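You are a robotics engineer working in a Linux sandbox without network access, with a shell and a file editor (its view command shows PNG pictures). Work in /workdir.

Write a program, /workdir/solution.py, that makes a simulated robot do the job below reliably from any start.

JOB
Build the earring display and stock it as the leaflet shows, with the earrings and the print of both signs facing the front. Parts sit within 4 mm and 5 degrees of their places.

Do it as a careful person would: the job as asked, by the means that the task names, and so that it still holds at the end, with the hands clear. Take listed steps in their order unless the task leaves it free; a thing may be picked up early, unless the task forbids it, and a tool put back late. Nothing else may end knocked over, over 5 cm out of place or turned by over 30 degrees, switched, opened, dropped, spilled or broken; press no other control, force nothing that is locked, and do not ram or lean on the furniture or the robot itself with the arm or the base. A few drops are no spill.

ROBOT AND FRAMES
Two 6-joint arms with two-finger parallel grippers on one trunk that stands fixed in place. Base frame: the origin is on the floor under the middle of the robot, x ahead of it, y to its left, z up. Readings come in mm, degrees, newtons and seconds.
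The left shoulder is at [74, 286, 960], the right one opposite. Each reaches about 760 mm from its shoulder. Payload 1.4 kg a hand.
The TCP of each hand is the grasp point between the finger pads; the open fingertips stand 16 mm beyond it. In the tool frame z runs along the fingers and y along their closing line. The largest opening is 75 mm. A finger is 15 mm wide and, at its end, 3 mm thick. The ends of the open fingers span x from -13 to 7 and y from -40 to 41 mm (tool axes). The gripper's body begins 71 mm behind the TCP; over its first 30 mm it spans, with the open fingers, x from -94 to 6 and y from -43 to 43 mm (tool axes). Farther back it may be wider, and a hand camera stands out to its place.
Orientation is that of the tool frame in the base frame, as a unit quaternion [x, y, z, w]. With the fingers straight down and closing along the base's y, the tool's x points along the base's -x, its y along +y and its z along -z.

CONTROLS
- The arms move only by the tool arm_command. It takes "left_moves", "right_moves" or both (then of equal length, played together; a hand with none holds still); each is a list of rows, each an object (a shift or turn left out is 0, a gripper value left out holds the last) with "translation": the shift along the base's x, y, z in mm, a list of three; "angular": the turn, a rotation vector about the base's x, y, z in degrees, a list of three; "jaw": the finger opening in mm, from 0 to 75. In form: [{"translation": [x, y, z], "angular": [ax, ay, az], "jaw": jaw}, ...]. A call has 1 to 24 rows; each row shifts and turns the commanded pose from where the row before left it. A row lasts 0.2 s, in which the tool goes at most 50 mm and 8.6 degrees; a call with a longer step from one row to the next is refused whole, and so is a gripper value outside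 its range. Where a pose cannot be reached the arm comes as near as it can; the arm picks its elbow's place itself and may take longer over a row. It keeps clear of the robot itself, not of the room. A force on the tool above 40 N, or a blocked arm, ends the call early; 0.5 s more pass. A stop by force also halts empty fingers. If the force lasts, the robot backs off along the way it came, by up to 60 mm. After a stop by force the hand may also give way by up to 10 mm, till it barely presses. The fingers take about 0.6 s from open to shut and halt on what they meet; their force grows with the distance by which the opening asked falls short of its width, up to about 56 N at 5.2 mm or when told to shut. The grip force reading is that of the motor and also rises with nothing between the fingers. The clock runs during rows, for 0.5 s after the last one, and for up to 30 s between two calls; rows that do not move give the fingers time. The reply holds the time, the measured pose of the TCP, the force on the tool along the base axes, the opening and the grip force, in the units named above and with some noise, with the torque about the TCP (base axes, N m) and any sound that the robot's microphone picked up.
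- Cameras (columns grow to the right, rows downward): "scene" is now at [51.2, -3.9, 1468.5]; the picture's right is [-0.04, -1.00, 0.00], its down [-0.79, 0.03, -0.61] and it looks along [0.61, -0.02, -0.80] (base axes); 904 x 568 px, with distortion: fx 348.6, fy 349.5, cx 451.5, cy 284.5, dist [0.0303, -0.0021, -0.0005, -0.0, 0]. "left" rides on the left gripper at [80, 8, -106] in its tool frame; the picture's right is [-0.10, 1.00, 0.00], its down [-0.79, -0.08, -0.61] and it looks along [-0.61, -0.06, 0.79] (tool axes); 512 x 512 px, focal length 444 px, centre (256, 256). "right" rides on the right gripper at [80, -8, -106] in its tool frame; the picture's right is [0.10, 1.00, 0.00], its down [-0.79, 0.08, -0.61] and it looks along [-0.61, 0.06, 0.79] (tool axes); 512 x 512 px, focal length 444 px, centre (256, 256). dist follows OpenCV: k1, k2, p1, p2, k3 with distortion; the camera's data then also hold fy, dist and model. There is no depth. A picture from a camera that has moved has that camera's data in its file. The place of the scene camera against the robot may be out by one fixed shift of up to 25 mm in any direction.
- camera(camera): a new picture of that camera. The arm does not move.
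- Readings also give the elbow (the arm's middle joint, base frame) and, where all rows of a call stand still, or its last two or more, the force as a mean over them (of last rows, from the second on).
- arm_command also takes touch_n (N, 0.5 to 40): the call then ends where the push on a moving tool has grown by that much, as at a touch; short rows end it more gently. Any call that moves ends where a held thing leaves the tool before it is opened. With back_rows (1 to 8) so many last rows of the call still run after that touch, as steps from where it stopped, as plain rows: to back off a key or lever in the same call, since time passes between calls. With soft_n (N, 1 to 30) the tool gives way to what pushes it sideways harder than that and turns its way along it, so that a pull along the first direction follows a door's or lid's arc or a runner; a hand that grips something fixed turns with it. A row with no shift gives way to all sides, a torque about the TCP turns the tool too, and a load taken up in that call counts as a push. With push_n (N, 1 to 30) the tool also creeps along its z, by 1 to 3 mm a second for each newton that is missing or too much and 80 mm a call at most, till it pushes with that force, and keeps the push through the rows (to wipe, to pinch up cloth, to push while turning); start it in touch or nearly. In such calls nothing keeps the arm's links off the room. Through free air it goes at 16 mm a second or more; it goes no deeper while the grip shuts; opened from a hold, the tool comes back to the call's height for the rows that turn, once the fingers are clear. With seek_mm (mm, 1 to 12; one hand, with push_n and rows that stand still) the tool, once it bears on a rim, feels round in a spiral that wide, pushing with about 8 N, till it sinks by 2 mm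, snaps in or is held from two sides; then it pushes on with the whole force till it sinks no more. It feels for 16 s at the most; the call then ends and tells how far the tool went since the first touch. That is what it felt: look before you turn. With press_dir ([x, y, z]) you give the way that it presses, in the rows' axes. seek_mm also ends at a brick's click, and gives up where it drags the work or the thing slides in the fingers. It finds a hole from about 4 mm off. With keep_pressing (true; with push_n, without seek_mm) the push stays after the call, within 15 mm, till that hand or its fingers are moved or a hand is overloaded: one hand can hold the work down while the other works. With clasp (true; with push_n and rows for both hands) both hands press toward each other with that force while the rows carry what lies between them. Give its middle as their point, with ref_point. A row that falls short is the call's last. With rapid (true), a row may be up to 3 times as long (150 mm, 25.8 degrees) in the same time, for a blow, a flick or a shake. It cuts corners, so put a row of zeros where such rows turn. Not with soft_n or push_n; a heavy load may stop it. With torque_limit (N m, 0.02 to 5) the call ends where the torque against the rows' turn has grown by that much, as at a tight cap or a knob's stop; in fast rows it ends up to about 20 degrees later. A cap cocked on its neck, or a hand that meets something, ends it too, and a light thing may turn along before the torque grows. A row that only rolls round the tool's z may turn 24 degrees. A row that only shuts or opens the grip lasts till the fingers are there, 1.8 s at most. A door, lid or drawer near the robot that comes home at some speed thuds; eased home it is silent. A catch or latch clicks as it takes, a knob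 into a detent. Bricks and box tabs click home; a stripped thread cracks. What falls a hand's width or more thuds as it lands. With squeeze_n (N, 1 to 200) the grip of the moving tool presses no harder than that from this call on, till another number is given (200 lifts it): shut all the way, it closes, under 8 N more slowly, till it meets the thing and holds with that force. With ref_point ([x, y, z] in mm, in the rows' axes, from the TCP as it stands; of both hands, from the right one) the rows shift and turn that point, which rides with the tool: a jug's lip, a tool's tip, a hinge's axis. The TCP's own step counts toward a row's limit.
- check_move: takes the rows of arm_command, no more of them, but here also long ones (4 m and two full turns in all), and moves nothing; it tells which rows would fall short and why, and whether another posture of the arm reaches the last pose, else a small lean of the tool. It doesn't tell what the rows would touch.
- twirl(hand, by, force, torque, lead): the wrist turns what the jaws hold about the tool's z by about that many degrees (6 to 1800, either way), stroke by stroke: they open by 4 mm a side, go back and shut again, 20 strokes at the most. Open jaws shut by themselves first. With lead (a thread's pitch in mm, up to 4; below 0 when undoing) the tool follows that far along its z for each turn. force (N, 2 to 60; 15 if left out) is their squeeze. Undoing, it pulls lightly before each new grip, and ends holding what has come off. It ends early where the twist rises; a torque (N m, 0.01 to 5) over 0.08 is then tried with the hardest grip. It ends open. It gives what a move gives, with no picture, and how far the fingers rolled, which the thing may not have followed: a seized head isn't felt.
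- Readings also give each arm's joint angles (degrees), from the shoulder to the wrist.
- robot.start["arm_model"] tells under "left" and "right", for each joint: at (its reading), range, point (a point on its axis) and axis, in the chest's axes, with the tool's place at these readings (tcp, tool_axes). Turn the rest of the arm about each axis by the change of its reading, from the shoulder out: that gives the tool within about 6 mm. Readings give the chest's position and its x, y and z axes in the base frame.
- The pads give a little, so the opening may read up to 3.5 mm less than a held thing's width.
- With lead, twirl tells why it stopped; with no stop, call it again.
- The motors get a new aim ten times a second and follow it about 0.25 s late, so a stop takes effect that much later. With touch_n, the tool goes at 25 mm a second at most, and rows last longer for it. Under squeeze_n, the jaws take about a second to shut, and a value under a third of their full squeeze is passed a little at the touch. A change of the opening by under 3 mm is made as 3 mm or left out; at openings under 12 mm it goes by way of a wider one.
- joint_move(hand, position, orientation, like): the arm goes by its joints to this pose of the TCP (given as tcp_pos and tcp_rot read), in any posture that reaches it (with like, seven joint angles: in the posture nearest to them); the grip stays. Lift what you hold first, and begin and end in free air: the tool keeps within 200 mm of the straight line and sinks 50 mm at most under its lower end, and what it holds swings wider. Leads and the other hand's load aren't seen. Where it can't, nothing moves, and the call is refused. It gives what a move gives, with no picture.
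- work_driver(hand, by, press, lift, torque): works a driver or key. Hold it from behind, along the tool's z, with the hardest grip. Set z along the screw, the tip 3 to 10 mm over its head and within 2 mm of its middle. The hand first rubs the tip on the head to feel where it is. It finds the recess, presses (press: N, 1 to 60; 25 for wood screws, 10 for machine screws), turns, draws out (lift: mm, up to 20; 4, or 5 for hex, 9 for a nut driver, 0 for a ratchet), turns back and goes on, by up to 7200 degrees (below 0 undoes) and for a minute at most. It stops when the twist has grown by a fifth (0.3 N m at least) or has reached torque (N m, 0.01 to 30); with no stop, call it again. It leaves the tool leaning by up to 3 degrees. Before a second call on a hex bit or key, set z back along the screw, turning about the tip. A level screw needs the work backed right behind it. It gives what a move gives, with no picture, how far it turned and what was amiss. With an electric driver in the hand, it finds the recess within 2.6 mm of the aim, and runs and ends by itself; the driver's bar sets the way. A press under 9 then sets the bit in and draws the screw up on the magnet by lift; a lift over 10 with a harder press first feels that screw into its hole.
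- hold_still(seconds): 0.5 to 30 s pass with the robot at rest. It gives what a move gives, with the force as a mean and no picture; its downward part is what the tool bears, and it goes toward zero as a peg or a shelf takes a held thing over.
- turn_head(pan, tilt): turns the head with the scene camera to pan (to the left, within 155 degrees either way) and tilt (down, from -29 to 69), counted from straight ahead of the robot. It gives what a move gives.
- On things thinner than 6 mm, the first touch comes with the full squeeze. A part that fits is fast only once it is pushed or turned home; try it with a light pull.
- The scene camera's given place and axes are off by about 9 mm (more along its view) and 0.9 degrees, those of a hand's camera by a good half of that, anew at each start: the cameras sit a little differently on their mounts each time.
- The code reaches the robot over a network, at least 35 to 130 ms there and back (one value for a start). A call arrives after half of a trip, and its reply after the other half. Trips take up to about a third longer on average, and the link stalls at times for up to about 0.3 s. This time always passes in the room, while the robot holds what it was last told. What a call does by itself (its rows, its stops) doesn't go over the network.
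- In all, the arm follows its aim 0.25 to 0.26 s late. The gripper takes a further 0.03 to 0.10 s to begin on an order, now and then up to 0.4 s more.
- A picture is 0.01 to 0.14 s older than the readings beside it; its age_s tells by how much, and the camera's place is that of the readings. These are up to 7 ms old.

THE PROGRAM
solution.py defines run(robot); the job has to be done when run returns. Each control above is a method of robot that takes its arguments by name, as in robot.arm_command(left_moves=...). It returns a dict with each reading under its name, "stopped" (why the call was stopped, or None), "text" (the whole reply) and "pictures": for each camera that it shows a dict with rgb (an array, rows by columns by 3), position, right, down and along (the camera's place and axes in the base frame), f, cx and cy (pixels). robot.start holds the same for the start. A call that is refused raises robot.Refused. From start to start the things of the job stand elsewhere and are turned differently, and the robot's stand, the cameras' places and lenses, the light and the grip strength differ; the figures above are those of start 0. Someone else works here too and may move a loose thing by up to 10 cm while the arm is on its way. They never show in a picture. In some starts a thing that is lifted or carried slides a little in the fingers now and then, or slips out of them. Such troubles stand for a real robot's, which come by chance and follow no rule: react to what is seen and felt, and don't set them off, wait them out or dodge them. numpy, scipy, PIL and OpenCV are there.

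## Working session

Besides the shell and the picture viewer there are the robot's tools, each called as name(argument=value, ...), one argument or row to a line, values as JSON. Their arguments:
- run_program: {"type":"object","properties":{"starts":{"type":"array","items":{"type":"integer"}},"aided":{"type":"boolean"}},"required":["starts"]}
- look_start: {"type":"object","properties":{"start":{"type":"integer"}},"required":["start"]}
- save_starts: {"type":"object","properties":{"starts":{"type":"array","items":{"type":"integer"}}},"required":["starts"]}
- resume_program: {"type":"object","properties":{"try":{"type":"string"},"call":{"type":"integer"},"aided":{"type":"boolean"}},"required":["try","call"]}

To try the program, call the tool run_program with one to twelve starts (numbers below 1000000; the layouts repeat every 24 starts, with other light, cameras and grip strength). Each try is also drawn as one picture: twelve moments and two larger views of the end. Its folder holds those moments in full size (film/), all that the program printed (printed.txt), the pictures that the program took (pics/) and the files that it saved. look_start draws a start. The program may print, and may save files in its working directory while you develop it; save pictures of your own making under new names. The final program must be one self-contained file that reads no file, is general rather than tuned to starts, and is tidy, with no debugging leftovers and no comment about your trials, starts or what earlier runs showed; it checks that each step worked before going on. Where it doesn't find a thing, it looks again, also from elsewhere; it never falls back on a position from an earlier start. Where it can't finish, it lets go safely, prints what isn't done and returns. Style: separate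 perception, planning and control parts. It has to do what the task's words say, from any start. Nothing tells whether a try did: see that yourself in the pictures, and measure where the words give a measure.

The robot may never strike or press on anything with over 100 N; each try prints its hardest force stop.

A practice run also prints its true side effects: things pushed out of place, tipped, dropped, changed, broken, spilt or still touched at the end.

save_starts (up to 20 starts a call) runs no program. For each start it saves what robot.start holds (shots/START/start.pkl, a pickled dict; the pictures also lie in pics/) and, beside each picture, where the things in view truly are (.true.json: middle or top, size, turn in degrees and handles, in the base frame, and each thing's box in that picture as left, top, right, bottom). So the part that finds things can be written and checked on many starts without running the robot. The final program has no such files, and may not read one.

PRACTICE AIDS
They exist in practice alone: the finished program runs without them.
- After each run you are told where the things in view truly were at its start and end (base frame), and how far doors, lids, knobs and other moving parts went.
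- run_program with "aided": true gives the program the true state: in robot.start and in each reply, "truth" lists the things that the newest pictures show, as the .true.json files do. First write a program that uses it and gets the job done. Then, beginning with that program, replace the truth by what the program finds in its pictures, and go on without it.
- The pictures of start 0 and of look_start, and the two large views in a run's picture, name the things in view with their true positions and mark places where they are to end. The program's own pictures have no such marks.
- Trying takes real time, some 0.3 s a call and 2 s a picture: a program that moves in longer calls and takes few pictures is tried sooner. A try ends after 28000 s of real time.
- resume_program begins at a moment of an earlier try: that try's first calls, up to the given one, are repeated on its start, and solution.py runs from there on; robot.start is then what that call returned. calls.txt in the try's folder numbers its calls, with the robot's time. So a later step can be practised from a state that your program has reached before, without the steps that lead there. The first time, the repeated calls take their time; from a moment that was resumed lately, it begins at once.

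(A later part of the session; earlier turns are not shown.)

```bash
cd /workdir/dev; cat src/h_skills.py
```

```text
# ======================================================================================
# Control: looking, picking and fitting
# ======================================================================================


class Hands:
    """The two arms at work: one handles a part while the other one's camera watches."""

    def __init__(self, rig):
        self.rig, self.belief, self.arms = rig, rig.belief, rig.arms
        self.fence, self.views, self.filled, self.origin = None, [], [], {}

    def space(self, hand, **options):
        return Space(self.belief, hand, self.fence, **options)

    def park(self, hand):
        arm = self.arms[hand]
        if travel(arm.joints, PARKED[hand]) > 40:
            arm.follow(route(self.space(hand), arm.joints, PARKED[hand], arm.opening))

    def go(self, hand, q, jaw=None):
        """Takes an arm to a posture, to stand there with a given opening; the other arm makes way if need be."""
        arm = self.arms[hand]
        if jaw is not None and jaw < arm.jaw:
            self.back_out(hand)
            arm.set_jaw(jaw, squeeze=15)
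        if self.space(hand).room_to_other_arm(q[None], arm.opening)[0] < 25:
            self.park(OTHER[hand])
        try:
            path = route(self.space(hand), arm.joints, q, arm.opening)
        except NoWay:
            self.park(OTHER[hand])
            path = route(self.space(hand), arm.joints, q, arm.opening)
        arm.follow(path)
        if jaw not in (None, arm.jaw):
            arm.set_jaw(jaw)

    def look(self, cameras, *subjects, plausible=lambda belief: True, least=.35, guesses=()):
        """Corrects the belief by a picture from each camera, if they show the subjects about where expected.

        With several guesses to start from, the one that ends up matching best is taken.
        """
        names = list(dict.fromkeys(name for subject in subjects for name in steady_family(self.belief, subject)))
        self.views = views = [self.rig.view(hand) for hand in cameras]
        fits = [best_fit(guess, views, names, [*cameras, *subjects], plausible) for guess in guesses or [self.belief]]
        fit = max(fits, key=lambda fit: fit.share() + fit.share(subjects[0]))
        good = fit.share() > least and all(fit.share(name) > .25 for name in subjects if fit.expected.get(name, 0) > 10)
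        self.note(views, fit, subjects, good) #D
        if good:
            self.belief.adopt(fit.belief)
        return good

    def close_on(self, name, hand, grip):
        """Brings the open jaws round a thing, guided by the hand's camera, and shuts them."""
        arm, belief = self.arms[hand], self.belief
        tool = as_gripped(belief, name) @ grip
        jaw = choose_jaw(self.space(hand, ignore=[name], alone=True), thickness_of(name), tool)
        self.go(hand, arm.posture_for(tool @ shift(z=-STAND_OFF)), jaw)
        for _ in range(3):
            belief.loosen(belief.family(name)[0], lying(2, .8))
            for stand_off in (STAND_OFF - 8, 0):
                if belief.parent[name] in SHELVES:
                    self.lean_of(hand, name)
                if not self.look([hand], name):
                    raise Setback(f'the {name} is not where it was')
                tool = as_gripped(belief, name) @ grip @ shift(z=-stand_off)
                arm.glide(tool)
                if gap(tool, belief.world(hand))[2] > -9:
                    arm.settle(tool, tool @ shift(z=8), np.array([1.5, 1.2, 1.2, 1, 1, 1]), 3)
            self.look([hand], name)
            self.say('close', jaw, gap(grip, belief.relative(hand, name))) #D
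            if gap(grip, belief.relative(hand, name))[2] > -4 and self.grips(hand, name):
                return
            self.withdraw(hand, jaw)
        raise Setback(f'the fingers do not get round the {name}')

    def grips(self, hand, name):
        """Shuts the jaws and tells whether the thing is between them."""
        self.arms[hand].set_jaw(0)
        return max(.5, thickness_of(name) - 2.5) < self.arms[hand].opening < thickness_of(name) + 1.5

    def pick(self, name, hand, grip, lift=LIFT):
        arm, belief = self.arms[hand], self.belief
        self.close_on(name, hand, grip)
        self.origin[name] = belief.parent[name], belief.local[name]
        self.take_in_hand(name, hand)
        arm.relax()
        goal = belief.world(name)[2, 3] + lift
        while (short := goal - belief.world(name)[2, 3]) > 9:
            arm.glide(shift(z=min(short, lift)) @ belief.world(hand), 5, free=False)
            if kind_of(name) in ('side', 'shelf'):
                self.find_in_hand(name, hand)
            self.say('held', arm.opening, gap(grip, belief.relative(hand, name))) #D
            goal -= 3

    def find_in_hand(self, name, hand):
        """Sees how a large part sits between the fingers; it may have slid down a long way."""
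        for slide in (0, 10, 20):
            self.belief.allow_slide(name, 1 + slide / 5)
            if self.look([hand], name, least=.48, guesses=[self.belief.slid(name, slide)]):
                return
        if not self.look([hand], name):
            raise Setback(f'the {name} is not in the hand')

    def take_in_hand(self, name, hand):
        """The closing pads have centred the thing and turned it parallel to themselves."""
        belief = self.belief
        across = X if kind_of(name) == 'side' else Y
        local = belief.relative(name, hand)
        normal = local[:3, :3] @ across
        local = turn(np.cross(normal, Y) * np.sign(normal[1]), 1 / RAD) @ local
        local = shift(y=-local[1, 3]) @ local
        belief.put(name, hand, local, np.zeros(6))
        belief.loosen(name, np.r_[1.2 - 1.05 * across, .2 + across], inverse(local)[:3, 3])

    def watch(self, hand, seat, tools):
        """Brings the other hand's camera to where it tells most about the part over its seat."""
        watcher, postures = self.arms[OTHER[hand]], self.arms[hand].posture_for(np.array(tools))
        names = [seat.name] + steady_family(self.belief, 'base')
        later = self.belief.copy()
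        later.opening[watcher.hand] = WIDE_OPEN
        later.set_joints(hand, later.as_read(hand, postures[-1]))
        later.strain(hand, later.world(seat.name)[:3, 3])
        unsettle_display(later, self.filled, 1.5)
        later = foresee(later, hand, postures[-1], names)[0]
        space = Space(later, watcher.hand, self.fence)
        for q in postures[:-1]:
            space.avoid_other_arm(q)
        for q in ranked_views(space, seat.frame(later)[:3, 3] + Z * seat.depth, names, seat.concern)[:4]:
            with contextlib.suppress(NoWay):
                watcher.follow(route(self.space(watcher.hand), watcher.joints, q, watcher.opening))
                if watcher.jaw != WIDE_OPEN:
                    watcher.set_jaw(WIDE_OPEN)
                return
        raise Setback(f'no view of the place for the {seat.name}')

    def let_go(self, name, hand, parent):
        self.arms[hand].relax()
        self.belief.hand_over(name, parent)
        self.withdraw(hand, thickness_of(name) + JAW_PLAY)

    def withdraw(self, hand, jaw):
        arm = self.arms[hand]
        if jaw != arm.jaw:
            arm.set_jaw(jaw)
        arm.glide(way_out(self.space(hand), self.belief.world(hand), jaw), free=False)

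    def check_hold(self, hand):
        """A shelf that has left the fingers is to be sought all over the table, another part in its old slot."""
        for name in self.belief.riders(hand):
            if not self.grips(hand, name):
                print(f'The {name} has slipped out of the hand.')
                self.say('LOST', name, self.belief.world(name)[:3, 3]) #D
                if kind_of(name) == 'shelf':
                    del self.belief.parent[name]
                else:
                    self.belief.put(name, *self.origin[name], 2 * play_in_rest(name))

    def back_out(self, hand):
        """Takes a hand clear of whatever it is near; empty jaws open first."""
        arm, belief = self.arms[hand], self.belief
        space = self.space(hand, alone=True)
        for _ in range(2):
            if space.clearance(arm.joints[None], 0)[0] > 9:
                return
            if belief.riders(hand):
                tools = between(belief.world(hand), shift(z=35) @ belief.world(hand), 7)
                return arm.glide(tools[(space.reach(tools[1:]) > 3).cumprod().sum()], 4, free=False)
            self.withdraw(hand, arm.jaw)

    def set_down(self, name, hand, parent, place):
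        """Lowers the held thing gently to a place on the table or in a rest, and lets go."""
        arm, belief = self.arms[hand], self.belief

        def tool(height):
            return shift(z=height) @ belief.world(parent) @ place @ inverse(belief.local[name])

        self.go(hand, arm.posture_for(tool(30)))
        if parent != 'table':
            self.look([hand], name, parent)
            arm.settle(tool(18), tool(18) @ belief.local[name], np.array([1, .5, 2, 1, 1, 1]))
        arm.glide(tool(8), free=parent == 'table')
        arm.bear([tool(height) for height in (6, 4, 2, 0, 0, 0)], -np.outer((0, 0, 0, 1, 2, 2), Z),
                 belief.world(name)[:3, 3])
        self.let_go(name, hand, parent)
        if parent == 'table':
            belief.put(name, 'table', flat(belief.spot(name)), lying(4, 2))
        self.look([hand], name)

    def put_back(self):
        """Returns whatever the hands hold to where they took it from."""
        for hand in HANDS:
            for name in self.belief.riders(hand):
                self.set_down(name, hand, *self.origin[name])

    def draw_back(self):
        """Takes both arms out of the work and out of the scene camera's view.  They keep the parts that they carry."""
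        for hand, arm in self.arms.items():
            self.check_hold(hand)
            if arm.jaw == 0 and not self.belief.riders(hand):
                arm.set_jaw(arm.opening + JAW_PLAY)
            self.back_out(hand)
        for hand in HANDS:
            self.park(hand)

    def visit(self, hand, target, names, concern, belief=None, **distances):
        """Takes a hand's camera to a telling view of things."""
        space = Space(belief or self.belief, hand, self.fence, alone=True)
        for q in ranked_views(space, target, names, concern, **distances)[:4]:
            with contextlib.suppress(NoWay):
                return self.go(hand, q)
        raise Setback(f'no view of the {names[0]} is in reach')

    def lean_of(self, hand, card):
        """Takes a picture of a card on the display and tells how it leans."""
        if not self.look([hand], self.belief.parent[card]):
            raise Setback(f'the {self.belief.parent[card]} is not where it was')
        lean = card_lean(self.belief, self.views, card)
        self.say('      lean', card, lean, self.truth(card)) #D
        return lean


def steady_family(belief, name):
    """A thing's family without the other cards on the display, which may lean any way."""
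    return [other for other in belief.family(name) if other == name or belief.parent[other] not in SHELVES]


def unsettle_display(belief, filled, sway):
    """Allows for the play of the parts in the filled seats, and for the frame swaying sideways by so many degrees."""
    together = {}
    for name in ['base'] + belief.riders('base'):
        belief.loosen(name, SHIFTINESS[kind_of(name)])
        if kind_of(name) == 'side':
            together[name] = np.r_[0, 0, 0, Y * sway]
            belief.loosen(name, together[name] / 3)
        elif kind_of(name) in ('shelf', 'header'):
            together[name] = np.r_[X * sway * RAD * belief.local[name][2, 3], 0, 0, 0]
    belief.loosen_together(together)
    for seat in filled:
        if seat.kind != 'card':
            seat.stages()[-1].bind(belief)


PRESS = 2.5
LEAN_LIMIT = .085


class Fitting:
    """Feels a held part into its seat, one end after the other, under the eyes of both hands' cameras."""

    def __init__(self, hands, hand, seat):
        self.hands, self.belief, self.hand, self.arm, self.seat = hands, hands.belief, hand, hands.arms[hand], seat
        self.force = np.zeros(3)

    def tool_for(self, part):
        return self.seat.placed(self.belief, part) @ inverse(self.belief.local[self.seat.name])

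    def miss(self, end):
        return self.seat.miss(self.belief, end)

    def caught(self, end):
        return self.seat.caught(self.belief, end)

    def seated(self, allowed=2.5):
        return max(self.miss(end)[2] for end in (-1, 1)) < allowed

    def inspect(self, sway=1.5, slides=(0,)):
        seat, belief = self.seat, self.belief
        unsettle_display(belief, self.hands.filled, sway if seat.bridges or seat.kind == 'card' else 0)
        belief.allow_slip(seat.name, 1 if self.force.any() else .2)
        seen = self.hands.look(HANDS, seat.name, *seat.holders, plausible=seat.possible,
                               guesses=[belief.slid(seat.name, way) for way in slides])
        self.hands.say('   ', tag_of(), self.miss(seat.end), self.miss(-seat.end), gap(np.eye(4), seat.part(belief))[3:], 'lean', np.array([gap(np.eye(4), belief.local[n])[4] for n in belief.riders('base') if kind_of(n) == 'side'])) #D
        if not seen:
            raise Setback(f'the {seat.name} is not seen over its place')

    def steer(self, end, *stages):
        """Takes the part through stages of (rows, pose, force at one end), all in the seat's axes, and looks."""
        seat, belief = self.seat, self.belief
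        part, parts, forces = seat.part(belief), [], []
        for rows, next_part, next_force in stages:
            parts += list(between(part, next_part, rows))
            forces += list(np.linspace(self.force, next_force, rows + 1)[1:])
            part, self.force = next_part, next_force
        point = carry(belief.world(seat.name) @ seat.axes, seat.tip(end))
        self.arm.bear([self.tool_for(part) for part in parts], forces @ seat.frame(belief)[:3, :3].T, point)
        self.inspect()

    def run(self):
        seat, hands = self.seat, self.hands
        if not seat.holds(self.belief):
            hands.go(self.hand, self.arm.posture_for(self.tool_for(seat.approach(25))))
        hands.watch(self.hand, seat, [self.tool_for(part) for part in (seat.approach(25), np.eye(4), seat.approach(0))])
        self.belief.allow_slip(seat.name, 3)
        self.belief.allow_slide(seat.name, 3)
        self.inspect(sway=.3, slides=(0, 6, 12, -8))
        try:
            for self.seat in seat.stages():
                self.enter()
            if seat.bridges:
                self.straighten()
        except Slipped:
            if not seat.holds(self.belief):
                raise
            self.belief.allow_slide(seat.name, 6)
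        hands.let_go(seat.name, self.hand, seat.parent)
        self.verify()
        hands.filled.append(seat)

    def enter(self):
        seat = self.seat
        first, second = seat.end, -seat.end
        tried = {first: 0, second: 0}
        for presses in range(4):
            while not seat.holds(self.belief):
                end = second if self.caught(first) else first
                if tried[end] == 6:
                    self.draw_out()
                    raise Setback(f'the {seat.name} does not catch')
                if end == first or seat.bridges:
                    self.catch(end, tried[end])
                else:
                    self.level(tried[end])
                tried[end] += 1
            if not self.seated():
                self.press_home(3 + presses)
            if self.seated():
                return
        self.draw_out()
        raise Setback(f'the {seat.name} does not go home')

    def draw_out(self):
        """Lifts the part level out of its seat, so that it takes nothing along."""
        self.arm.glide(self.tool_for(shift(z=self.seat.depth + 8)), 2, free=False)

    def verify(self):
        """Looks at the part once the hand has let go of it."""
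        seat, belief, hands = self.seat, self.belief, self.hands
        if seat.kind == 'shelf':
            belief.local[seat.name] = belief.local[seat.name] @ turn(X, -seat.tilt(belief)[0])
        for _ in range(2):
            belief.loosen(seat.name, [.5, .5, 1, 1, 1, .3])
            unsettle_display(belief, hands.filled, 1.5)
            if seat.kind == 'card' and hands.look(HANDS, seat.parent):
                if card_lean(belief, hands.views, seat.name) is not None:
                    hands.say('    DONE', hands.truth(seat.name)) #D
                    return
            seen = hands.look(HANDS, seat.name, plausible=seat.possible)
            hands.say('    DONE', self.miss(seat.end), self.miss(-seat.end), gap(np.eye(4), seat.part(belief))[3:], frame_lean(belief), hands.truth(seat.name)) #D
            if seen and self.seated(3.5) and (seat.kind != 'header' or abs(frame_lean(belief)) < 1.1):
                return
        raise Setback(f'the {seat.name} does not sit right')

    def catch(self, end, attempt):
        """Sets one end down by its place and sweeps it across until it drops in."""
        seat, feels, leads = self.seat, self.seat.feels, end == self.seat.end
        sway = min(LEAN_LIMIT * (seat.ends[0][1][2] + seat.depth), 11) * X * feels
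        landing, hover, other_height = seat.landing(seat.end), seat.hover, seat.depth / 2 - 1
        if attempt and not leads:
            # The end that is in would jam if it lay much lower than this one.
            landing, hover, other_height = landing * ((1, -.5)[attempt % 2], .6, 0), 4, other_height + 2.5

        def at(place, height):
            place = seat.home(self.belief, end) + place + Z * (seat.depth + height)
            return seat.slanted(end, place, *(place[1:] + (0, seat.rise) if leads else (0, other_height)), seat.roll)

        if attempt:
            self.arm.glide(self.tool_for(at(self.miss(end) * (1, 1, 0), hover)), 3, free=False)
        self.force = 0 * Z
        self.arm.glide(self.tool_for(at(landing, hover)), 4, free=leads)
        self.inspect()
        self.steer(end, (3, at(landing, 0), 0 * Z), (3, at(landing, -1), -PRESS * Z))
        for effort in (2, 3, 3.5)[:3 if leads else 2]:
            miss = self.miss(end)
            if self.caught(end) or np.abs(miss * feels).max() > 6:
                break
            way, goal = -np.sign(miss) * feels, miss * (1 - feels) * X * (not seat.bridges)
            self.steer(end, (7, at(goal + way * (1 + sway), -1), effort * way / length(way) - PRESS * Z),
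                       (4, at(goal, -1), -PRESS * Z))

    def level(self, attempt):
        """With one corner in the slot: sinks it, slides it to the slot's end and lowers the other corner."""
        seat, end = self.seat, self.seat.end

        def at(x, z, share):
            return seat.slanted(end, np.array([x * end, 0, z]), 0, z + share * max(seat.rise, seat.depth + 4))

        self.steer(end, (3, at(-6, 3, .9), Y - Z), (3, at(-5, 1, 1), -Y - Z), (2, at(-4, 1, 1), -Z))
        along, height = 2.5 * end * X, self.miss(end)[2].clip(0, 3) + 1.5
        slide = [(4, at(1.5, height, 1), along), (3, at(1.5, height, .75), along)]
        # If that has failed before, the corner is pushed on until it is seen at the slot's end.
        for effort in (1, 1.3, 1.7) if attempt else ():
            if self.caught(end) and self.miss(end)[0] * end < -2.2:
                self.steer(end, *[(4, at(1.5, height + 1, .75), effort * along + way * Y / 2) for way in (1, -1)])
                slide = []
        self.steer(end, *slide, (3, at(1.5, 1, .5), along - Z + .7 * Y), (3, at(1, 0, .2), .7 * along - Z - .7 * Y),
                   (2, at(0, 0, 0), -2 * Z))

    def press_home(self, force):
        """With both ends caught: lowers the part level, shaking it a little."""
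        height = self.seat.part(self.belief)[2, 3]
        self.steer(0, (3, shift(z=height * .8), 0 * Z), (3, shift(z=height * .3), X + Y - force / 2 * Z),
                   (3, shift(), -X - Y - force * Z), (2, shift(), -force * Z))

    def straighten(self):
        """Brings the display's frame upright by the part in the hand."""
        seat, belief = self.seat, self.belief
        for _ in range(4):
            lean = frame_lean(belief)
            off = lean * RAD * (seat.frame(belief)[2, 3] - belief.world('base')[2, 3])
            if abs(lean) < .7 or seat.kind == 'shelf' and (abs(lean) < 1.2 or abs(off) < 2):
                return
            self.steer(0, (4, shift(x=-off) @ seat.part(belief), 0 * Z))


LEAN_ALLOWED = 4.1
WEDGED = .45


class Righting:
    """Stands a leaning card up between two fingers, slowly and with no touch on the display.

    A card leans as far as its foot lets it.  Tipped right back, its foot slides to the front of the
    slot; brought forward from there, it comes to rest upright against the slot's front wall.
    """

    def __init__(self, hands, card, hand, fork):
        self.hands, self.belief, self.card, self.hand, self.fork = hands, hands.belief, card, hand, fork
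        self.arm, self.slant = hands.arms[hand], FORK_DEPTH * abs(fork[2, 1])

    def place(self):
        return self.belief.world(self.belief.parent[self.card]) @ upright(self.belief, self.card)

    def lean(self):
        return self.hands.lean_of(self.hand, self.card)

    def offset(self):
        """How far behind the upright card's top the middle between the fingers lies."""
        top = SHAPES['card'].size[2] - FORK_DEPTH / 2
        return carry(inverse(self.place()) @ self.belief.world(self.hand) @ inverse(self.fork), top * Z)[1]

    def forced(self, way):
        """The least lean to one side that the opposite finger forces; at the top, a millimetre makes a degree."""
        return way * self.offset() - (self.arm.opening - self.slant - thickness_of(self.card)) / 2

    def set_gap(self, width):
        self.arm.set_jaw(width + self.slant, squeeze=5)

    def creep(self, back):
        self.arm.creep(back * self.place()[:3, 1])

    def straddle(self):
        above = shift(z=STAND_OFF) @ self.place() @ self.fork
        self.hands.go(self.hand, self.arm.posture_for(above), FORK_OPEN + self.slant)
        unsettle_display(self.belief, self.hands.filled, .5)
        for height in (FORK_DEPTH + 7, 0):
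            self.lean()
            tool = shift(z=height) @ self.place() @ self.fork
            self.arm.glide(tool, 4)
            self.arm.settle(tool, tool @ shift(z=TIP), np.array([5, 1.5, 2.5, 3, 3, 2]), 4)
            self.arm.relax()

    def close_in(self, lean):
        """Narrows the fingers round the card's top without touching it."""
        for _ in range(4):
            miss = -.88 * lean - self.offset()
            if abs(miss) < .5:
                break
            self.creep(miss)
            lean = self.lean() or lean
        self.set_gap(FORK_NARROW + self.slant / 2)

    def push(self, way, goal, blind_goal):
        """Pushes the card's top to the back (1) or the front (-1) until it leans to that side by the goal."""
        for _ in range(14):
            if self.hands.rig.grip_force[self.hand] > WEDGED:
                self.hands.say('      wedged') #D
                self.arm.set_jaw(self.arm.jaw + 3.2, squeeze=5)
            lean = self.lean()
            self.hands.say('      pushed', self.forced(way)) #D
            if self.forced(way) > blind_goal if lean is None else max(self.forced(way), -way * lean) > goal:
                return
            self.creep(way * np.clip(goal - 3.5 - self.forced(way), 1, 3.5))

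    def run(self):
        self.straddle()
        for attempt in range(3):
            lean = self.lean()
            if lean is not None and abs(lean) < LEAN_ALLOWED or lean is None and attempt:
                break
            self.close_in(lean or 0)
            self.push(1, 4.5, 3.2)
            self.push(-1, -1 + .5 * attempt, -1 + .5 * attempt)
            self.hands.rig.wait(2.5)
            self.set_gap(FORK_OPEN)
            self.hands.say('      open') #D
        self.arm.glide(shift(z=STAND_OFF) @ self.belief.world(self.hand), 4)


def frame_lean(belief):
    return np.mean([gap(np.eye(4), belief.local[name])[4] for name in SIDES if belief.parent[name] == 'base'])
```

```bash
cd /workdir/dev; cat src/i_sliding.py src/j_job.py
```

```text
# ======================================================================================
# Control: sliding the base and the card rest over the table
# ======================================================================================

RIM_JAW = 31.
FRICTION = {'base': 17., 'card rest': 5.}
CLIMB = {'base': 4.5, 'card rest': 8.}


class Hauling:
    """Slides a thing that a hand has hold of, piece by piece, leading the arm by the friction that it learns."""

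    def __init__(self, hands, hand, name, pusher=None):
        """A hand that only pushes is not held down by the thing; 'pusher' is the pose in which it is to stay."""
        self.hands, self.belief, self.hand, self.arm, self.name = hands, hands.belief, hand, hands.arms[hand], name
        self.hold, self.friction, self.chunk, self.sink = self.belief.relative(hand, name), FRICTION[name], 5, None
        self.width = self.arm.opening
        if pusher is not None:
            self.hold, self.friction, self.chunk, self.sink, self.width = pusher, 3., 3, 1.5, -1

    def along(self, path, allowed=7):
        belief, name = self.belief, self.name
        passed, stalls = 0, 0
        for _ in range(len(path) // self.chunk + 8):
            off = length(stride(belief.spot(name), path[passed:passed + 2 * self.chunk]))
            passed += off.argmin()
            if off.min() > 35 or stalls > 1:
                break
            if passed == len(path) - 1 and off[-1] < allowed:
                return
            before = belief.spot(name)
            self.slide_to(path[min(passed + self.chunk, len(path) - 1)])
            stalls += length(stride(before, belief.spot(name))) < 3
        if length(stride(belief.spot(name), path[-1])) > 3 * allowed:
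            raise Slipped(f'the {name} does not follow the hand')

    def slide_to(self, goal):
        belief, name, hand = self.belief, self.name, self.hand
        start = belief.spot(name)
        way = stride(start, goal)
        heading = way / length(way)
        shares = np.r_[0, 0, np.linspace(0, 1, int(length(way) / 5) + 2)[1:], 1, 1]
        efforts = np.r_[.5, np.ones(len(shares) - 2), 0]
        load = self.friction * np.r_[heading[:2], 0, 0, 0, 1.2 * GYRATION * heading[2]]
        with contextlib.suppress(Blocked, Slipped):
            tools = belief.on_table(start + np.outer(shares, way / STRIDE)) @ shift(z=-(self.sink or 0)) @ self.hold
            self.arm.bear(tools, np.outer(efforts, load), belief.world(name)[:3, 3])
        self.arm.relax()
        slip = self.locate()
        lag = stride(belief.spot(name), goal)
        self.hands.say('   slide', way, 'lag', lag, 'F', float(self.friction), 'slip', slip, self.arm.opening) #D
        if length(slip) > 15 or slip[2] > CLIMB[name]:
            raise Slipped(f'the {name} has slipped in the hand')
        self.hold = shift(*slip[:2]) @ self.hold
        if self.sink is not None:
            self.sink = np.clip(self.sink + .6 * slip[2], 0, 6)
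        self.friction = np.clip(self.friction + .25 * lag @ heading, 3, 23)

    def locate(self):
        """Finds the thing at the hand, and tells how far the fingertips have slipped on it.

        So near a view, from an arm that has been under load, says nothing sure about the arm itself.
        """
        belief, name, hand = self.belief, self.name, self.hand

        def slip(guess):
            return carry(guess.relative(hand, name), TIP * Z) - carry(self.hold, TIP * Z)

        belief.put(name, 'table', flat(spot_of(belief.world(hand) @ inverse(self.hold))), lying(3, 2))
        if self.arm.opening < self.width / 2:
            raise Setback(f'the {name} has slipped out of the hand')
        before = belief.copy()
        belief.loosen(name, lying(2, 1))
        if not self.hands.look([hand], name, plausible=lambda guess: slip(guess)[2] > -6):
            raise Setback(f'the {name} is not at the hand')
        slipped, seen = slip(belief), belief.relative(name, hand)
        belief.adopt(before)
        belief.local[name] = flat(spot_of(belief.world(hand) @ seen))
        return slipped


class Sliding:
    """Brings the base and the card rest to where the arms can work at them."""

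    def __init__(self, hands):
        self.hands, self.belief = hands, hands.belief

    def move_base(self, path):
        hands, belief = self.hands, self.belief
        for _ in range(10):
            off = length(stride(belief.spot('base'), path))
            if off[-1] < 21:
                return
            if off.min() > 30:
                break
            path = path[min(off.argmin(), len(path) - 3):]
            hand, grip, count, squeeze = choose_rim_grip(belief, hands.fence, path)
            hands.say('RIM', hand, count, len(path), grip[:3, 3], grip[:3, 2], squeeze) #D
            hands.park(OTHER[hand])
            self.pinch_rim(hand, grip, squeeze)
            try:
                with contextlib.suppress(Slipped):
                    Hauling(hands, hand, 'base').along(path[:count])
            finally:
                hands.withdraw(hand, RIM_JAW)
        raise Setback('the base does not get to its place')

    def pinch_rim(self, hand, grip, squeeze):
        """Sinks one finger into a long slot of the base and shuts the jaws on the rim beside it."""
        hands, belief, arm = self.hands, self.belief, self.hands.arms[hand]

        def tool(height, aside=0):
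            return shift(z=height) @ belief.world('base') @ grip @ shift(y=aside)

        hands.go(hand, arm.posture_for(tool(40)), RIM_JAW)
        belief.loosen('base', lying(2, .8))
        drift = 0
        for _ in range(5):
            for height in (22, RIM_BITE + 4):
                if not hands.look([hand], 'base'):
                    raise Setback('the base is not where it was')
                arm.glide(tool(height))
            arm.settle(tool(height), tool(height) @ shift(z=TIP), np.array([2, .7, 1.5, 1.5, 1.5, 1]), 4)
            arm.glide(tool(-2, -drift), 3, free=False)
            hands.look([hand], 'base')
            drift = np.clip(drift + .8 * gap(grip, belief.relative(hand, 'base'))[1], -4, 4)
            hands.say('   rim', gap(grip, belief.relative(hand, 'base'))) #D
            if belief.relative(hand, 'base')[2, 3] < grip[2, 3] + 3:
                arm.set_jaw(0, squeeze)
                if abs(arm.opening - (RIM_TO - RIM_FROM)) < 3.5:
                    return
                arm.set_jaw(RIM_JAW)
            arm.glide(tool(22), free=False)
        raise Setback('the finger does not find the slot of the base')

    def draw_rest(self, goal):
        """Draws the card rest near by one of its cards."""
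        hands, belief = self.hands, self.belief
        card = handle_of_rest(belief)
        cost, hand, grip = choose_grip(belief, hands.fence, card, [belief.on_table(goal) @ belief.local[card]])
        hands.say('DRAW', card, hand, cost, grip[:3, 3], grip[:3, 2]) #D
        if not np.isfinite(cost):
            raise Setback('no grip on the card rest is in reach')
        hands.park(OTHER[hand])
        hands.close_on(card, hand, grip)
        try:
            Hauling(hands, hand, 'card rest').along(path_through(belief.spot('card rest'), goal), 8)
        finally:
            hands.withdraw(hand, thickness_of(card) + JAW_PLAY)

    def push_rest(self, goal):
        """Pushes the card rest back by its front face."""
        hands, belief = self.hands, self.belief
        path = path_through(belief.spot('card rest'), goal)
        hand, hold, count = choose_hold(belief, hands.fence, 'card rest', pushers(), 0, path)
        hands.say('PUSH', hand, count, len(path), hold[:3, 3], hold[:3, 2]) #D
        arm = hands.arms[hand]
        hands.go(hand, arm.posture_for(belief.world('card rest') @ shift(0, -12, 30) @ hold), 0)
        belief.loosen('card rest', lying(2, .8))
        for away in (10, 4, -1):
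            if not hands.look([hand], 'card rest'):
                raise Setback('the card rest is not where it was')
            arm.glide(belief.world('card rest') @ shift(y=-away) @ hold, free=away > 0)
        with contextlib.suppress(Slipped):
            Hauling(hands, hand, 'card rest', hold).along(path[:count], 12)
        arm.glide(shift(z=30) @ belief.world(hand) @ shift(z=-15), free=False)
# ======================================================================================
# The job
# ======================================================================================

HEAD_TURNS = ((0, 54), (-14, 48), (16, 58))
AWKWARD = 12.


class Job:
    """The leaflet's steps in their order.  After a setback the hands draw back and the table is surveyed anew."""

    def __init__(self, robot):
        self.rig = Rig(robot)
        self.belief, self.hands = self.rig.belief, Hands(self.rig)
        self.sliding = Sliding(self.hands)
        self.picture = self.bench = self.workplace = self.rest_home = None
        self.seats, self.drawn = [], False
        self.undone = ['base', *SIDES, *SHELVES, *CARDS, 'price', 'header', 'card rest', 'upright cards']

    def run(self):
        self.rig.park_both()
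        self.attempt(self.survey, tries=2)
        for hand in HANDS:
            self.attempt(self.calibrate, hand)
        self.mark_out()
        colours = self.picture.card_colours()
        self.attempt(self.place_base, seats_in_order(self.belief, colours), tries=12)
        self.undone.remove('base')
        self.seats = seats_in_order(self.belief, colours)
        for seat in self.seats:
            self.attempt(self.install, seat, tries=5)
            self.undone.remove(seat.name)
        self.attempt(self.return_rest)
        self.undone.remove('card rest')
        self.attempt(self.tidy_cards, tries=3)
        self.undone.remove('upright cards')

    def attempt(self, step, *subjects, tries=4):
        for number in range(1, tries + 1):
            try:
                if number > 1:
                    self.hands.draw_back()
                    self.survey()
                return step(*subjects)
            except Setback as setback:
                if number == tries:
                    raise
                print(f'Trying again: {setback}.')

    def leave(self):
        """Ends with the hands empty and clear of everything."""
        for step in (self.hands.draw_back, self.hands.put_back, self.hands.draw_back):
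            try:
                step()
            except Setback as setback:
                print(f'While clearing the hands: {setback}.')

    def survey(self):
        for pan, tilt in HEAD_TURNS:
            self.picture = Survey(self.belief, self.rig.scene(pan, tilt))
            missing = self.picture.locate()
            if not missing:
                if self.bench is None:
                    self.mark_out()
                return
        raise Setback(f'not found: {", ".join(missing)}')

    def mark_out(self):
        self.bench = self.picture.bench()
        self.hands.fence = self.bench.fence

    def calibrate(self, hand):
        """Learns where a hand's camera sits from its fingers, and the arm's errors from the things on the table."""
        hands, belief, arm = self.hands, self.belief, self.rig.arms[hand]
        target = belief.world('base')[:3, 3]
        hands.visit(hand, target, ['base'], lambda later: later.sensitivity(hand, 'base'), near=300)
        for jaw in (25, 50, WIDE_OPEN):
            arm.set_jaw(jaw)
            view = self.rig.view(hand)
            belief.adopt(Fit(belief, lambda guess: dots_of_fingers(guess, view)).belief)
        if not hands.look([hand], *LOOSE_THINGS):
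            raise Setback(f'the {hand} camera does not find the base')
        hands.say('calibrated', hand, belief.offset[hand], gap(MOUNT[hand], belief.local[hand + ' camera'])) #D
        hands.park(hand)

    def place_base(self, seats):
        """Step 1: the base comes to where both arms reach all its seats, facing the front."""
        belief = self.belief
        self.hands.put_back()
        path = slide_path(belief, self.bench, choose_workplace(belief, self.bench, seats))
        self.hands.say('WORKPLACE', path[0], path[-1], len(path)) #D
        for name in loose_shelves(belief):
            hinders = raised(belief, name) or in_the_way(belief, name, belief.spot(name), path) > 0
            if hinders and not self.set_aside(name, path):
                raise Setback(f'no place to put the {name} aside')
        self.sliding.move_base(path)
        self.workplace = belief.spot('base')

    def set_aside(self, name, path, suits=lambda belief: True):
        """Lays a shelf down elsewhere, and tells whether there was a place."""
        hands, belief = self.hands, self.belief
        for spot in parking_spots(belief, self.bench, name, path):
            for spot in (spot, spot + (0, 0, 180)):
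                cost, hand, grip = choose_grip(belief, hands.fence, name, [belief.on_table(spot)])
                if np.isfinite(cost) and suits(belief.moved(name, spot)):
                    hands.say('PARK', name, belief.spot(name), spot, hand, cost) #D
                    hands.pick(name, hand, grip)
                    hands.set_down(name, hand, 'table', flat(spot))
                    return True
        return False

    def grip_cost(self, belief, seat):
        """The cost of the best grip for a seat; a shelf is taken to lie whichever way round suits better."""
        cost = seat.best_grip(belief, self.bench.fence)[0]
        if seat.kind == 'shelf':
            belief.swap_ends(seat.name)
            other = seat.best_grip(belief, self.bench.fence)[0]
            if other < cost:
                return other
            belief.swap_ends(seat.name)
        return cost

    def install(self, seat):
        """Fetches a part, unless it is in a hand already, and puts it in its seat."""
        hands, belief = self.hands, self.belief
        if belief.parent[seat.name] not in HANDS:
            if not belief.riders('base') and length(stride(belief.spot('base'), self.workplace)) > 20:
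                self.place_base(self.seats)
            self.bring_within_reach(seat)
            cost, hand, grip = seat.best_grip(belief, hands.fence)
            if not np.isfinite(cost):
                raise Setback(f'no grip on the {seat.name} is in reach')
            hands.say('INSTALL', seat.name, hand, cost, seat.end, grip[:3, 3], grip[:3, 2]) #D
            hands.pick(seat.name, hand, grip, 0 if seat.holds(belief) else LIFT)
        Fitting(hands, belief.parent[seat.name], seat).run()

    def bring_within_reach(self, seat):
        """Where no one grip suits both a part's place and its seat, the part is moved on the way.

        The card rest is drawn near, a shelf is laid down elsewhere, a card stops over in the bottom shelf.
        """
        belief, card_seats = self.belief, [other for other in self.seats if other.kind == 'card']
        cost, in_rest = self.grip_cost(belief, seat), belief.parent[seat.name] == 'card rest'
        handle = seat.name == handle_of_rest(belief)
        if in_rest and (handle and np.isinf(cost) if self.drawn else handle or cost > AWKWARD):
            spot = choose_drawn_spot(belief, self.bench, header_seat())
            if length(stride(belief.spot('card rest'), spot)) > 10:
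                if self.rest_home is None:
                    self.rest_home = belief.spot('card rest')
                self.sliding.draw_rest(spot)
            self.drawn, cost = True, self.grip_cost(belief, seat)
        if cost > AWKWARD and seat.kind == 'shelf':
            base = belief.spot('base')[None]
            for limit in (AWKWARD, min(cost - 5, 60)):
                if self.set_aside(seat.name, base, lambda later: self.grip_cost(later, seat) < limit):
                    break
            self.grip_cost(belief, seat)
        elif cost > AWKWARD and in_rest and seat in card_seats[:-2]:
            self.hands.say('STAGE') #D
            self.install(slot_seat(seat.name, card_seats[-1].parent, CARD_X, 0, 11))

    def return_rest(self):
        if self.rest_home is None:
            return
        for _ in range(4):
            back = carry(inverse(flat(self.belief.spot('card rest'))), np.r_[self.rest_home[:2], 0])[1]
            if back < 20:
                return
            self.sliding.push_rest(spot_of(self.belief.world('card rest') @ shift(y=back)))
        raise Setback('the card rest does not go back')

    def leaning_cards(self):
        """Looks over the cards on the display and names those that do not clearly stand upright."""
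        hands, belief, leans = self.hands, self.belief, dict.fromkeys(CARDS)
        for hand in HANDS:
            unclear = [card for card in CARDS if leans[card] is None]
            if unclear:
                unsettle_display(belief, hands.filled, .5)
                later = belief.copy()
                for card in unclear:
                    later.loosen(card, (0, 0, 0, 4, 0, 0))
                target = np.mean([belief.world(card)[:3, 3] for card in unclear], axis=0) + 30 * Z
                hands.visit(hand, target, steady_family(belief, 'base') + unclear,
                            functools.partial(lean_sensitivity, cards=unclear), belief=later, near=200)
                if hands.look([hand], 'base'):
                    leans.update({card: card_lean(belief, hands.views, card) for card in unclear})
        hands.say('LEANS', [lean and round(float(lean), 1) for lean in leans.values()], [hands.truth(card)[-2:] for card in CARDS]) #D
        return {card: lean or 0 for card, lean in leans.items() if lean is None or abs(lean) > LEAN_ALLOWED}

    def stand_up(self, card):
        cost, hand, fork = choose_fork(self.belief, self.bench.fence, card)
        self.hands.say('STAND', card, hand, cost, fork[:3, 3], fork[:3, 2]) #D
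        if np.isfinite(cost):
            Righting(self.hands, card, hand, fork).run()

    def tidy_cards(self):
        """The cards have play in their slots, and any touch on the display may tip them; so they are stood up last."""
        for _ in range(6):
            leans = self.leaning_cards()
            if not leans:
                return
            for card in sorted(leans, key=lambda card: (leans[card] < 0, -self.belief.world(card)[2, 3])):
                self.stand_up(card)
        raise Setback('some cards keep leaning')


def run(robot):
    job = Job(robot)
    try:
        job.run()
    except Setback as setback:
        print(f'Giving up: {setback}.  Not done: {", ".join(job.undone)}.')
    job.leave()
```

```bash
cd /workdir/dev; cat all2.sh; cat t12.py; cat build.py
```

```text
export OMP_NUM_THREADS=1 OPENBLAS_NUM_THREADS=1
n=$#; a=(); b=(); i=0; for s in "$@"; do if (( i%2 )); then b+=($s); else a+=($s); fi; i=$((i+1)); done
python3 fake2.py ${a[@]} > /tmp/a.txt 2>&1 & python3 fake2.py ${b[@]} > /tmp/b.txt 2>&1; wait; cat /tmp/a.txt /tmp/b.txt | sort -n
from lib import *
d,bench=pickle.load(open('/tmp/fail%s.pkl'%sys.argv[1],'rb')); B0=object.__new__(Belief); B0.__dict__=d; print(B0.spot('card rest'),B0.spot('base'))
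seat=header_seat(); poses,costs=grips_for('header')
for pull in (-30,0,30,60):
  B=B0.moved('card rest',spot_of(B0.world('card rest')@shift(y=-pull))); sp=Space(B,'right',bench.fence,ignore=['header'],alone=True)
  seat.end=1
  st=fetching(B,'header',poses)+delivering(seat.goals(B),poses); R=np.array([sp.reach(t) for t,_ in st]).T
  for k in np.argsort(-R.min(1))[:3]: print(pull,poses[k][:3,3].round(),poses[k][:3,2].round(2),poses[k][1,1].round(),R[k].round(1),[int(sp.clearance(joints_for('right',t[k:k+1]),3+p)[0]) for t,p in st],*[B.as_read('right',joints_for('right',st[j][0][k])).round() for j in (1,3,6)])
import sys,glob,os
d=os.path.dirname(os.path.abspath(__file__))
s='\n\n'.join(open(f).read() for f in sorted(glob.glob(d+'/src/*.py')))
open(d+'/lib.py','w').write(s+'\n\n'+open(d+'/dv.py').read())
if sys.argv[1:]==['final']: open(d+'/../solution.py','w').write('\n'.join(l for l in s.split('\n') if not l.endswith('#D')))
elif len(sys.argv)>1: open(d+'/../solution.py','w').write('\n\n'.join([s]+[open(d+'/'+f).read() for f in sys.argv[1:]]))
```

```bash
cd /workdir/dev; cat src/g_control.py; cat rec.py; cat dv.py
```

```text
# ======================================================================================
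# Control: the arms
# ======================================================================================

JOINT_STIFFNESS = np.array([80, 80, 80, 20, 10, 10.]) * 1000 * RAD
FRICTION_LEAD = np.array([.3, .75, .55, .45, .3, .35])
WEIGHT_LEAD = np.array([0, -.25, .1, .05, 0, 0])


def friction_scale(hand, q):
    """The shoulder's friction grows with the weight that it bears."""
    return np.array([1, .33 + 1.55 * max(sag(hand, q)[1], .1), 1, 1, 1, 1])


class Arm:
    """One soft arm.  Each joint trails its aim by a dead band, which is learnt and led."""

    def __init__(self, rig, hand):
        self.rig, self.hand, self.belief = rig, hand, rig.belief
        self.command, self.sure = rig.tool_reading[hand], True
        self.lead = {way: WEIGHT_LEAD + way * FRICTION_LEAD for way in (1, -1)}
        self.way, self.turning_point = np.zeros(6), self.belief.read[hand]
        self.jaw = WIDE_OPEN

    @property
    def joints(self):
        return self.belief.true_joints(self.hand)

    @property
    def frame(self):
        """The tool's pose by the joint model alone; goals for the tool are given in these terms."""
        return tool_pose(self.hand, self.joints)

    @property
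    def opening(self):
        return self.belief.opening[self.hand]

    def posture_for(self, tool):
        return joints_for(self.hand, tool @ inverse(self.belief.local[self.hand]))

    def aims(self, postures, lead):
        """Motor aims that bring the joints through these true postures."""
        middle, half = (self.lead[1] + self.lead[-1]) / 2, (self.lead[1] - self.lead[-1]) / 2
        aims = []
        for wanted in self.belief.as_read(self.hand, np.array(postures)):
            turned = np.abs(wanted - self.turning_point) > .08
            self.way = np.where(turned, np.sign(wanted - self.turning_point), self.way)
            self.turning_point = np.where(turned, wanted - .07 * self.way, self.turning_point)
            aims.append(wanted + (middle + self.way * lead * (half + BACKLASH)) * friction_scale(self.hand, wanted))
        return np.array(aims)

    def send(self, aims):
        rows = []
        for aim in aims:
            aim = within_limits(self.hand, aim, JOINT_LOW - (1, 1, 4, 1, 1, 1), JOINT_HIGH + 1)
            target = tool_pose(self.hand, aim)
            way = target[:3, 3] - self.command[:3, 3]
            angle = Rotation.from_matrix(target[:3, :3] @ self.command[:3, :3].T).as_rotvec(degrees=True)
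            parts = int(max(length(way) / 49, length(angle) / 8.5)) + 1
            rows += [{'translation': (way / parts).tolist(), 'angular': (angle / parts).tolist()}] * parts
            self.command = target
        self.rig.run(self.hand, rows)

    def move(self, postures, free=True):
        before = self.belief.read[self.hand]
        self.send(self.aims(postures, 1))
        if free and self.sure:
            self.learn_lead(before)
        elif free:
            q = self.belief.read[self.hand]
            lead = np.where(self.way > 0, self.lead[1], self.lead[-1]) * friction_scale(self.hand, q)
            self.command, self.sure = tool_pose(self.hand, q + lead), True

    def bear(self, tools, loads, point):
        """Moves through tool poses in touch with something, exerting loads (force, torque) at a point of the tool."""
        postures = self.posture_for(np.array(tools))
        points = carry(np.array(tools) @ inverse(self.belief.world(self.hand)), point[None])[:, 0]
        torques = [leverage(self.hand, q, at)[:, :len(load)] @ load for q, at, load in zip(postures, points, loads)]
        aims, pull = self.aims(postures, 1), torques / JOINT_STIFFNESS
        for _ in range(5):
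            pull[room_to_body(self.hand, aims + pull, self.opening) < 8] *= .8
        self.send(aims + pull)
        self.belief.strain(self.hand, points[-1])

    def learn_lead(self, before):
        q = self.belief.read[self.hand]
        trail = (joints_for(self.hand, self.command) - q) / friction_scale(self.hand, q)
        for way in (1, -1):
            surprise = np.clip(trail - self.lead[way], -.8, .8)
            telling = (self.way == way) & ((way * (q - before) > .15) | (way * surprise > 0))
            self.lead[way] = self.lead[way] + .6 * surprise * telling
            self.lead[-way] = self.lead[-way] + .25 * surprise * telling * (way * (q - before) > .15)
        middle = (self.lead[1] + self.lead[-1]) / 2
        half = np.clip((self.lead[1] - self.lead[-1]) / 2, .1, 2 * FRICTION_LEAD)
        self.lead = {1: middle + half, -1: middle - half}

    def follow(self, path, pace=38.):
        """Goes through the postures of a route, easing into each."""
        postures, q = [], self.joints
        for goal in path:
            places = tool_pose(self.hand, np.linspace(q, goal, 9))
            steps = [gap(a, b) for a, b in zip(places, places[1:])]
            count = int(8 * max(max(length(s[:3]) / pace, length(s[3:]) / (pace / 5.4)) for s in steps)) + 1
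            share = np.r_[.4, np.ones(count - 1), .45, .15].cumsum()
            postures += [q + (goal - q) * s for s in share / share[-1]]
            q = goal
        self.move(postures)

    def glide(self, tool, pace=6., **how):
        """Moves the tool in a straight line."""
        here = self.belief.world(self.hand)
        change = gap(here, tool)
        steps = int(max(length(change[:3]) / pace, length(change[3:]) / (pace / 3))) + 1
        self.move(self.posture_for(between(here, tool, steps)), **how)

    def settle(self, tool, point, allowed, tries=6):
        """Closes in on a tool pose until the error at a point is within what is allowed, in that point's axes."""
        for attempt in range(tries + 1):
            now = self.belief.world(self.hand)
            held = inverse(tool) @ point
            error = gap(now @ held, point) / allowed
            if np.abs(error).max() < 1 or attempt == tries:
                return np.abs(error).max()
            J = transfer(self.belief.local[self.hand] @ held) @ jacobian(self.hand, self.joints) / np.c_[allowed]
            wanted = error - np.clip(error, -.3, .3) * (np.abs(error) < .6)
            step = np.linalg.solve(J.T @ J + np.eye(6) * .6, J.T @ wanted)
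            self.turning_point = self.belief.read[self.hand]
            self.move([self.joints + step])

    def creep(self, way):
        """Moves the fingertips slowly sideways by the roll joint alone: it has the shortest lever and jerks least."""
        lever = leverage(self.hand, self.joints, carry(self.frame, TIP * Z))[5, :3] @ way * RAD
        shares = np.linspace(0, 1, int(length(way) / .6) + 3)[1:]
        self.send(joints_for(self.hand, self.command) + np.outer(shares, np.eye(6)[5]) * (way @ way) / lever)
        self.turning_point = self.belief.read[self.hand]

    def relax(self):
        """Takes the motors' pull off whatever the hand touches."""
        self.send(self.aims([self.joints], 0))
        self.way, self.turning_point = np.zeros(6), self.belief.read[self.hand]

    def set_jaw(self, jaw, squeeze=200):
        self.jaw = jaw
        self.rig.run(self.hand, [{'jaw': float(min(jaw, WIDE_OPEN))}], squeeze_n=squeeze)

    def start_over(self, sure):
        """A stop sets the command to the reading.  After rows that fell short, that is only a first guess."""
        self.command, self.sure = self.rig.tool_reading[self.hand], sure
        self.way, self.turning_point = np.zeros(6), self.belief.read[self.hand]


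class Rig:
    """The link to the robot: sends rows, takes in readings and pictures."""

    def __init__(self, robot):
        self.robot, self.belief = robot, Belief()
        self.tool_reading, self.grip_force = {}, {}
        self.take(robot.start)
        self.arms = {hand: Arm(self, hand) for hand in HANDS}

    def take(self, reply):
        for hand in HANDS:
            angles, sign = reply[f'{hand}_joint angles'], SIGN[hand]
            q = (np.delete(angles, 2) - (0, 0, 0, 0, 90, 0)) * (-sign, 1, 1, 1, sign, -sign)
            T = pose(reply[f'{hand}_tcp_pos'], Rotation.from_quat(reply[f'{hand}_tcp_rot']).as_matrix())
            # The tool's place is read more finely than the joints.
            q = q + np.linalg.pinv(jacobian(hand, q)[:3], 1e-2) @ gap(tool_pose(hand, q), T)[:3]
            self.belief.set_joints(hand, q)
            self.belief.opening[hand] = reply[f'{hand}_opening']
            self.grip_force[hand] = reply[f'{hand}_gripper_force']
            self.tool_reading[hand] = T

    def run(self, hand, rows, **options):
        for first in range(0, len(rows), 24):
            try:
                reply = self.robot.arm_command(**{f'{hand}_moves': rows[first:first + 24]}, **options)
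            except self.robot.Refused as refusal:
                self.arms[hand].start_over(sure=False)
                raise Setback(f'a move was refused ({refusal})') from refusal
            self.take(reply)
            if reply['stopped'] or 'out of reach' in reply['text']:
                self.arms[hand].start_over(sure=bool(reply['stopped']))
                why = reply['stopped'] or 'a pose is out of reach'
                raise (Blocked if 'blocked' in why else Slipped if 'left the tool' in why else Setback)(why)

    def park_both(self):
        """Takes the arms from where they start, high over the table, out of the scene camera's view."""
        for hand in HANDS:
            self.arms[hand].follow([PARKED[hand]])

    def wait(self, seconds):
        self.take(self.robot.hold_still(seconds=seconds))

    def scene(self, pan, tilt):
        self.robot.turn_head(pan=pan, tilt=tilt)
        return self.robot.camera(camera='scene')['pictures']['scene']

    def view(self, hand):
        return View(self.belief, hand, self.robot.camera(camera=hand)['pictures'][hand]['rgb'])
import base64,zlib
class Recorder:
    def __init__(s,robot,n=0): s.r=robot; s.start=robot.start; s.Refused=robot.Refused; s.log=[]; s.n=n; s.truth=robot.start.get('truth'); s.t=robot.start.get('time',0)
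    def __getattr__(s,name):
        def call(**kw):
            r=getattr(s.r,name)(**kw); s.n+=1; s.t=r.get('time',s.t)
            if r.get('truth') is not None: s.truth=r['truth']
            for c,p in r.get('pictures',{}).items(): cv2.imwrite('raw%04d_%s.png'%(s.n,c),np.ascontiguousarray(p['rgb'][:,:,::-1]))
            s.log.append((s.n,name,kw,{k:({c:{a:b for a,b in p.items() if a!='rgb'} for c,p in v.items()} if k=='pictures' else v) for k,v in r.items()})); return r
        return call
    def save(s): pickle.dump(s.log,open('log.pkl','wb'))
def true_of(rob,kind): return [(t['centre'],t['yaw'],t['tilt']) for k,t in truth_list(rob.truth) if k==kind]
def fmt(a): return ' '.join(('%.2f'%x if isinstance(x,float) else np.array2string(x,precision=1,separator=',').replace(' ','') if isinstance(x,np.ndarray) else str(x)) for x in a)
_LOG=open('say.txt','w'); _print=print
def _log(*a): _print(*a,file=_LOG,flush=True)
def print(*a): _log(*a); _print(*a)
def _say(self,*a): _log(self.rig.robot.n,fmt(a))
def _note(self,views,fit,subjects,good):
    n=self.rig.robot.n; t='%.2f s%.1f %s %s'%(fit.share(),fit.surprise,' '.join('%s=%.2f/%d'%(k,fit.share(k),fit.expected.get(k,0)) for k in subjects),'' if good else 'BAD')
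    (not good) and _log(n,'  look',t); cv2.imwrite('fit%04d.jpg'%n,np.hstack([draw_fit(v,[fit],1.5,'%d %s %s'%(n,v.camera,t)) for v in views])[:,:,::-1]); pickle.dump(dict(self.belief.__dict__,cov=self.belief.cov.astype(np.float32)),open('b%04d.pkl'%n,'wb')); pickle.dump((subjects,list(fit.expected),fit.share(),len(views)),open('n%04d.pkl'%n,'wb'))
Hands.say=_say; Hands.note=_note
def _truth(self,name):
    rob=self.rig.robot; c=[t for k,t in truth_list(rob.truth or []) if k==kind_of(name)]
    if not c: return '-'
    p=carry(self.belief.world(name),shape_of(name).middle); t=min(c,key=lambda t:length(p-t['centre']))
    return 'T%s/%d/%d'%(str([int(v) for v in t['centre']]).replace(' ',''),t['yaw'],t['tilt']) if length(p-t['centre'])<30 else '-'
Hands.truth=_truth
def _snote(self,name,best,spots): _log('   search',name,'%.2f'%best.share() if best else None,best.belief.spot(name).round() if best else '')
Survey.note=_snote
_run=run
def run(robot):
    robot=Recorder(robot)
    try: _run(robot)
    finally: robot.save(); _log('end t=%.0f'%robot.t)
# development helpers (not part of the program)
import pickle,sys,time,os
np.set_printoptions(precision=2,suppress=True,linewidth=200)
TRUE_NAME={'display base':'base','stepped side':'side','display shelf':'shelf','header sign':'header','price sign':'price','card rest':'card rest','slotted rest':'side rest'}
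def truth_list(T):
    T=T['things'] if isinstance(T,dict) else T
    return [('card' if 'earring card' in t['name'] else TRUE_NAME[t['name']],t) for t in T if 'earring card' in t['name'] or t['name'] in TRUE_NAME]
def from_truth(belief,T,noise=0,spread=(5,1.5)):
    L=truth_list(T); P=lambda t:flat((*t['centre'][:2],t['yaw'])); of=lambda k:[t for a,t in L if a==k]
    nz=lambda:nudge(RANDOM.normal(0,1,6)*[1,1,0,0,0,.2]*noise)
    for t in of('base'): belief.put('base','table',P(t)@nz(),lying(*spread))
    for i,t in enumerate(of('shelf')): belief.put('shelf %d'%(i+1),'table',P(t)@nz(),lying(*spread))
    s=of('side')
    if len(s)==2: belief.put('side rest','table',flat((*np.mean([t['centre'][:2] for t in s],0),s[0]['yaw']))@nz(),lying(*spread))
    for t in of('header'):
        c=of('card'); belief.put('card rest','table',flat((*np.mean([k['centre'][:2] for k in c],0),t['yaw']))@shift(0,70.5)@nz(),lying(*spread))
    for n,r,l in SUPPLY:
        if r in belief.parent: belief.put(n,r,l,[.3,.6,.1,.1,.6,.2] if kind_of(n)=='side' else [.6,.3,.1,1.5,.1,.4])
def draw_fit(view,fits,k=1.5,text=''):
    im=cv2.resize(view.image.clip(0,255).astype(np.uint8),None,fx=k,fy=k,interpolation=cv2.INTER_CUBIC)
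    m=cv2.resize(view.mask.astype(np.uint8),im.shape[1::-1]); cv2.drawContours(im,cv2.findContours(m,cv2.RETR_LIST,cv2.CHAIN_APPROX_SIMPLE)[0],-1,(80,80,255),1)
    for f in fits:
        if not hasattr(f,'spots'): continue
        for u,t in zip(f.spots.pixels[f.spots.camera==view.camera],f.trust[f.spots.camera==view.camera]): cv2.circle(im,tuple(((u+.5)*k-.5).round().astype(int)),1,(0,255,0) if t>.3 else (255,0,0),-1 if k>1.9 else 0)
    if view.camera!='scene': im=im[::-1,::-1].copy()
    for i,t in enumerate(text.split('\n')): cv2.putText(im,t,(4,14+14*i),0,.45,(255,255,0),1)
    return im
def save_sheet(ims,cols,out='/tmp/s.png'):
    h=max(i.shape[0] for i in ims); w=max(i.shape[1] for i in ims); ims=[np.pad(i,((0,h-i.shape[0]),(0,w-i.shape[1]),(0,0))) for i in ims]; ims+=[ims[0]*0]*(-len(ims)%cols)
    cv2.imwrite(out,np.vstack([np.hstack(ims[i:i+cols]) for i in range(0,len(ims),cols)])[:,:,::-1])

def tag_of():
    import sys
    f=sys._getframe(2); f=f.f_back if f.f_code.co_name=='steer' else f
    return {'run':'high','catch':'catch%d'%(f.f_lineno-f.f_code.co_firstlineno)}.get(f.f_code.co_name,f.f_code.co_name)
Hands.note=Survey.note=Hands.say=Hands.truth=lambda *a:None
```

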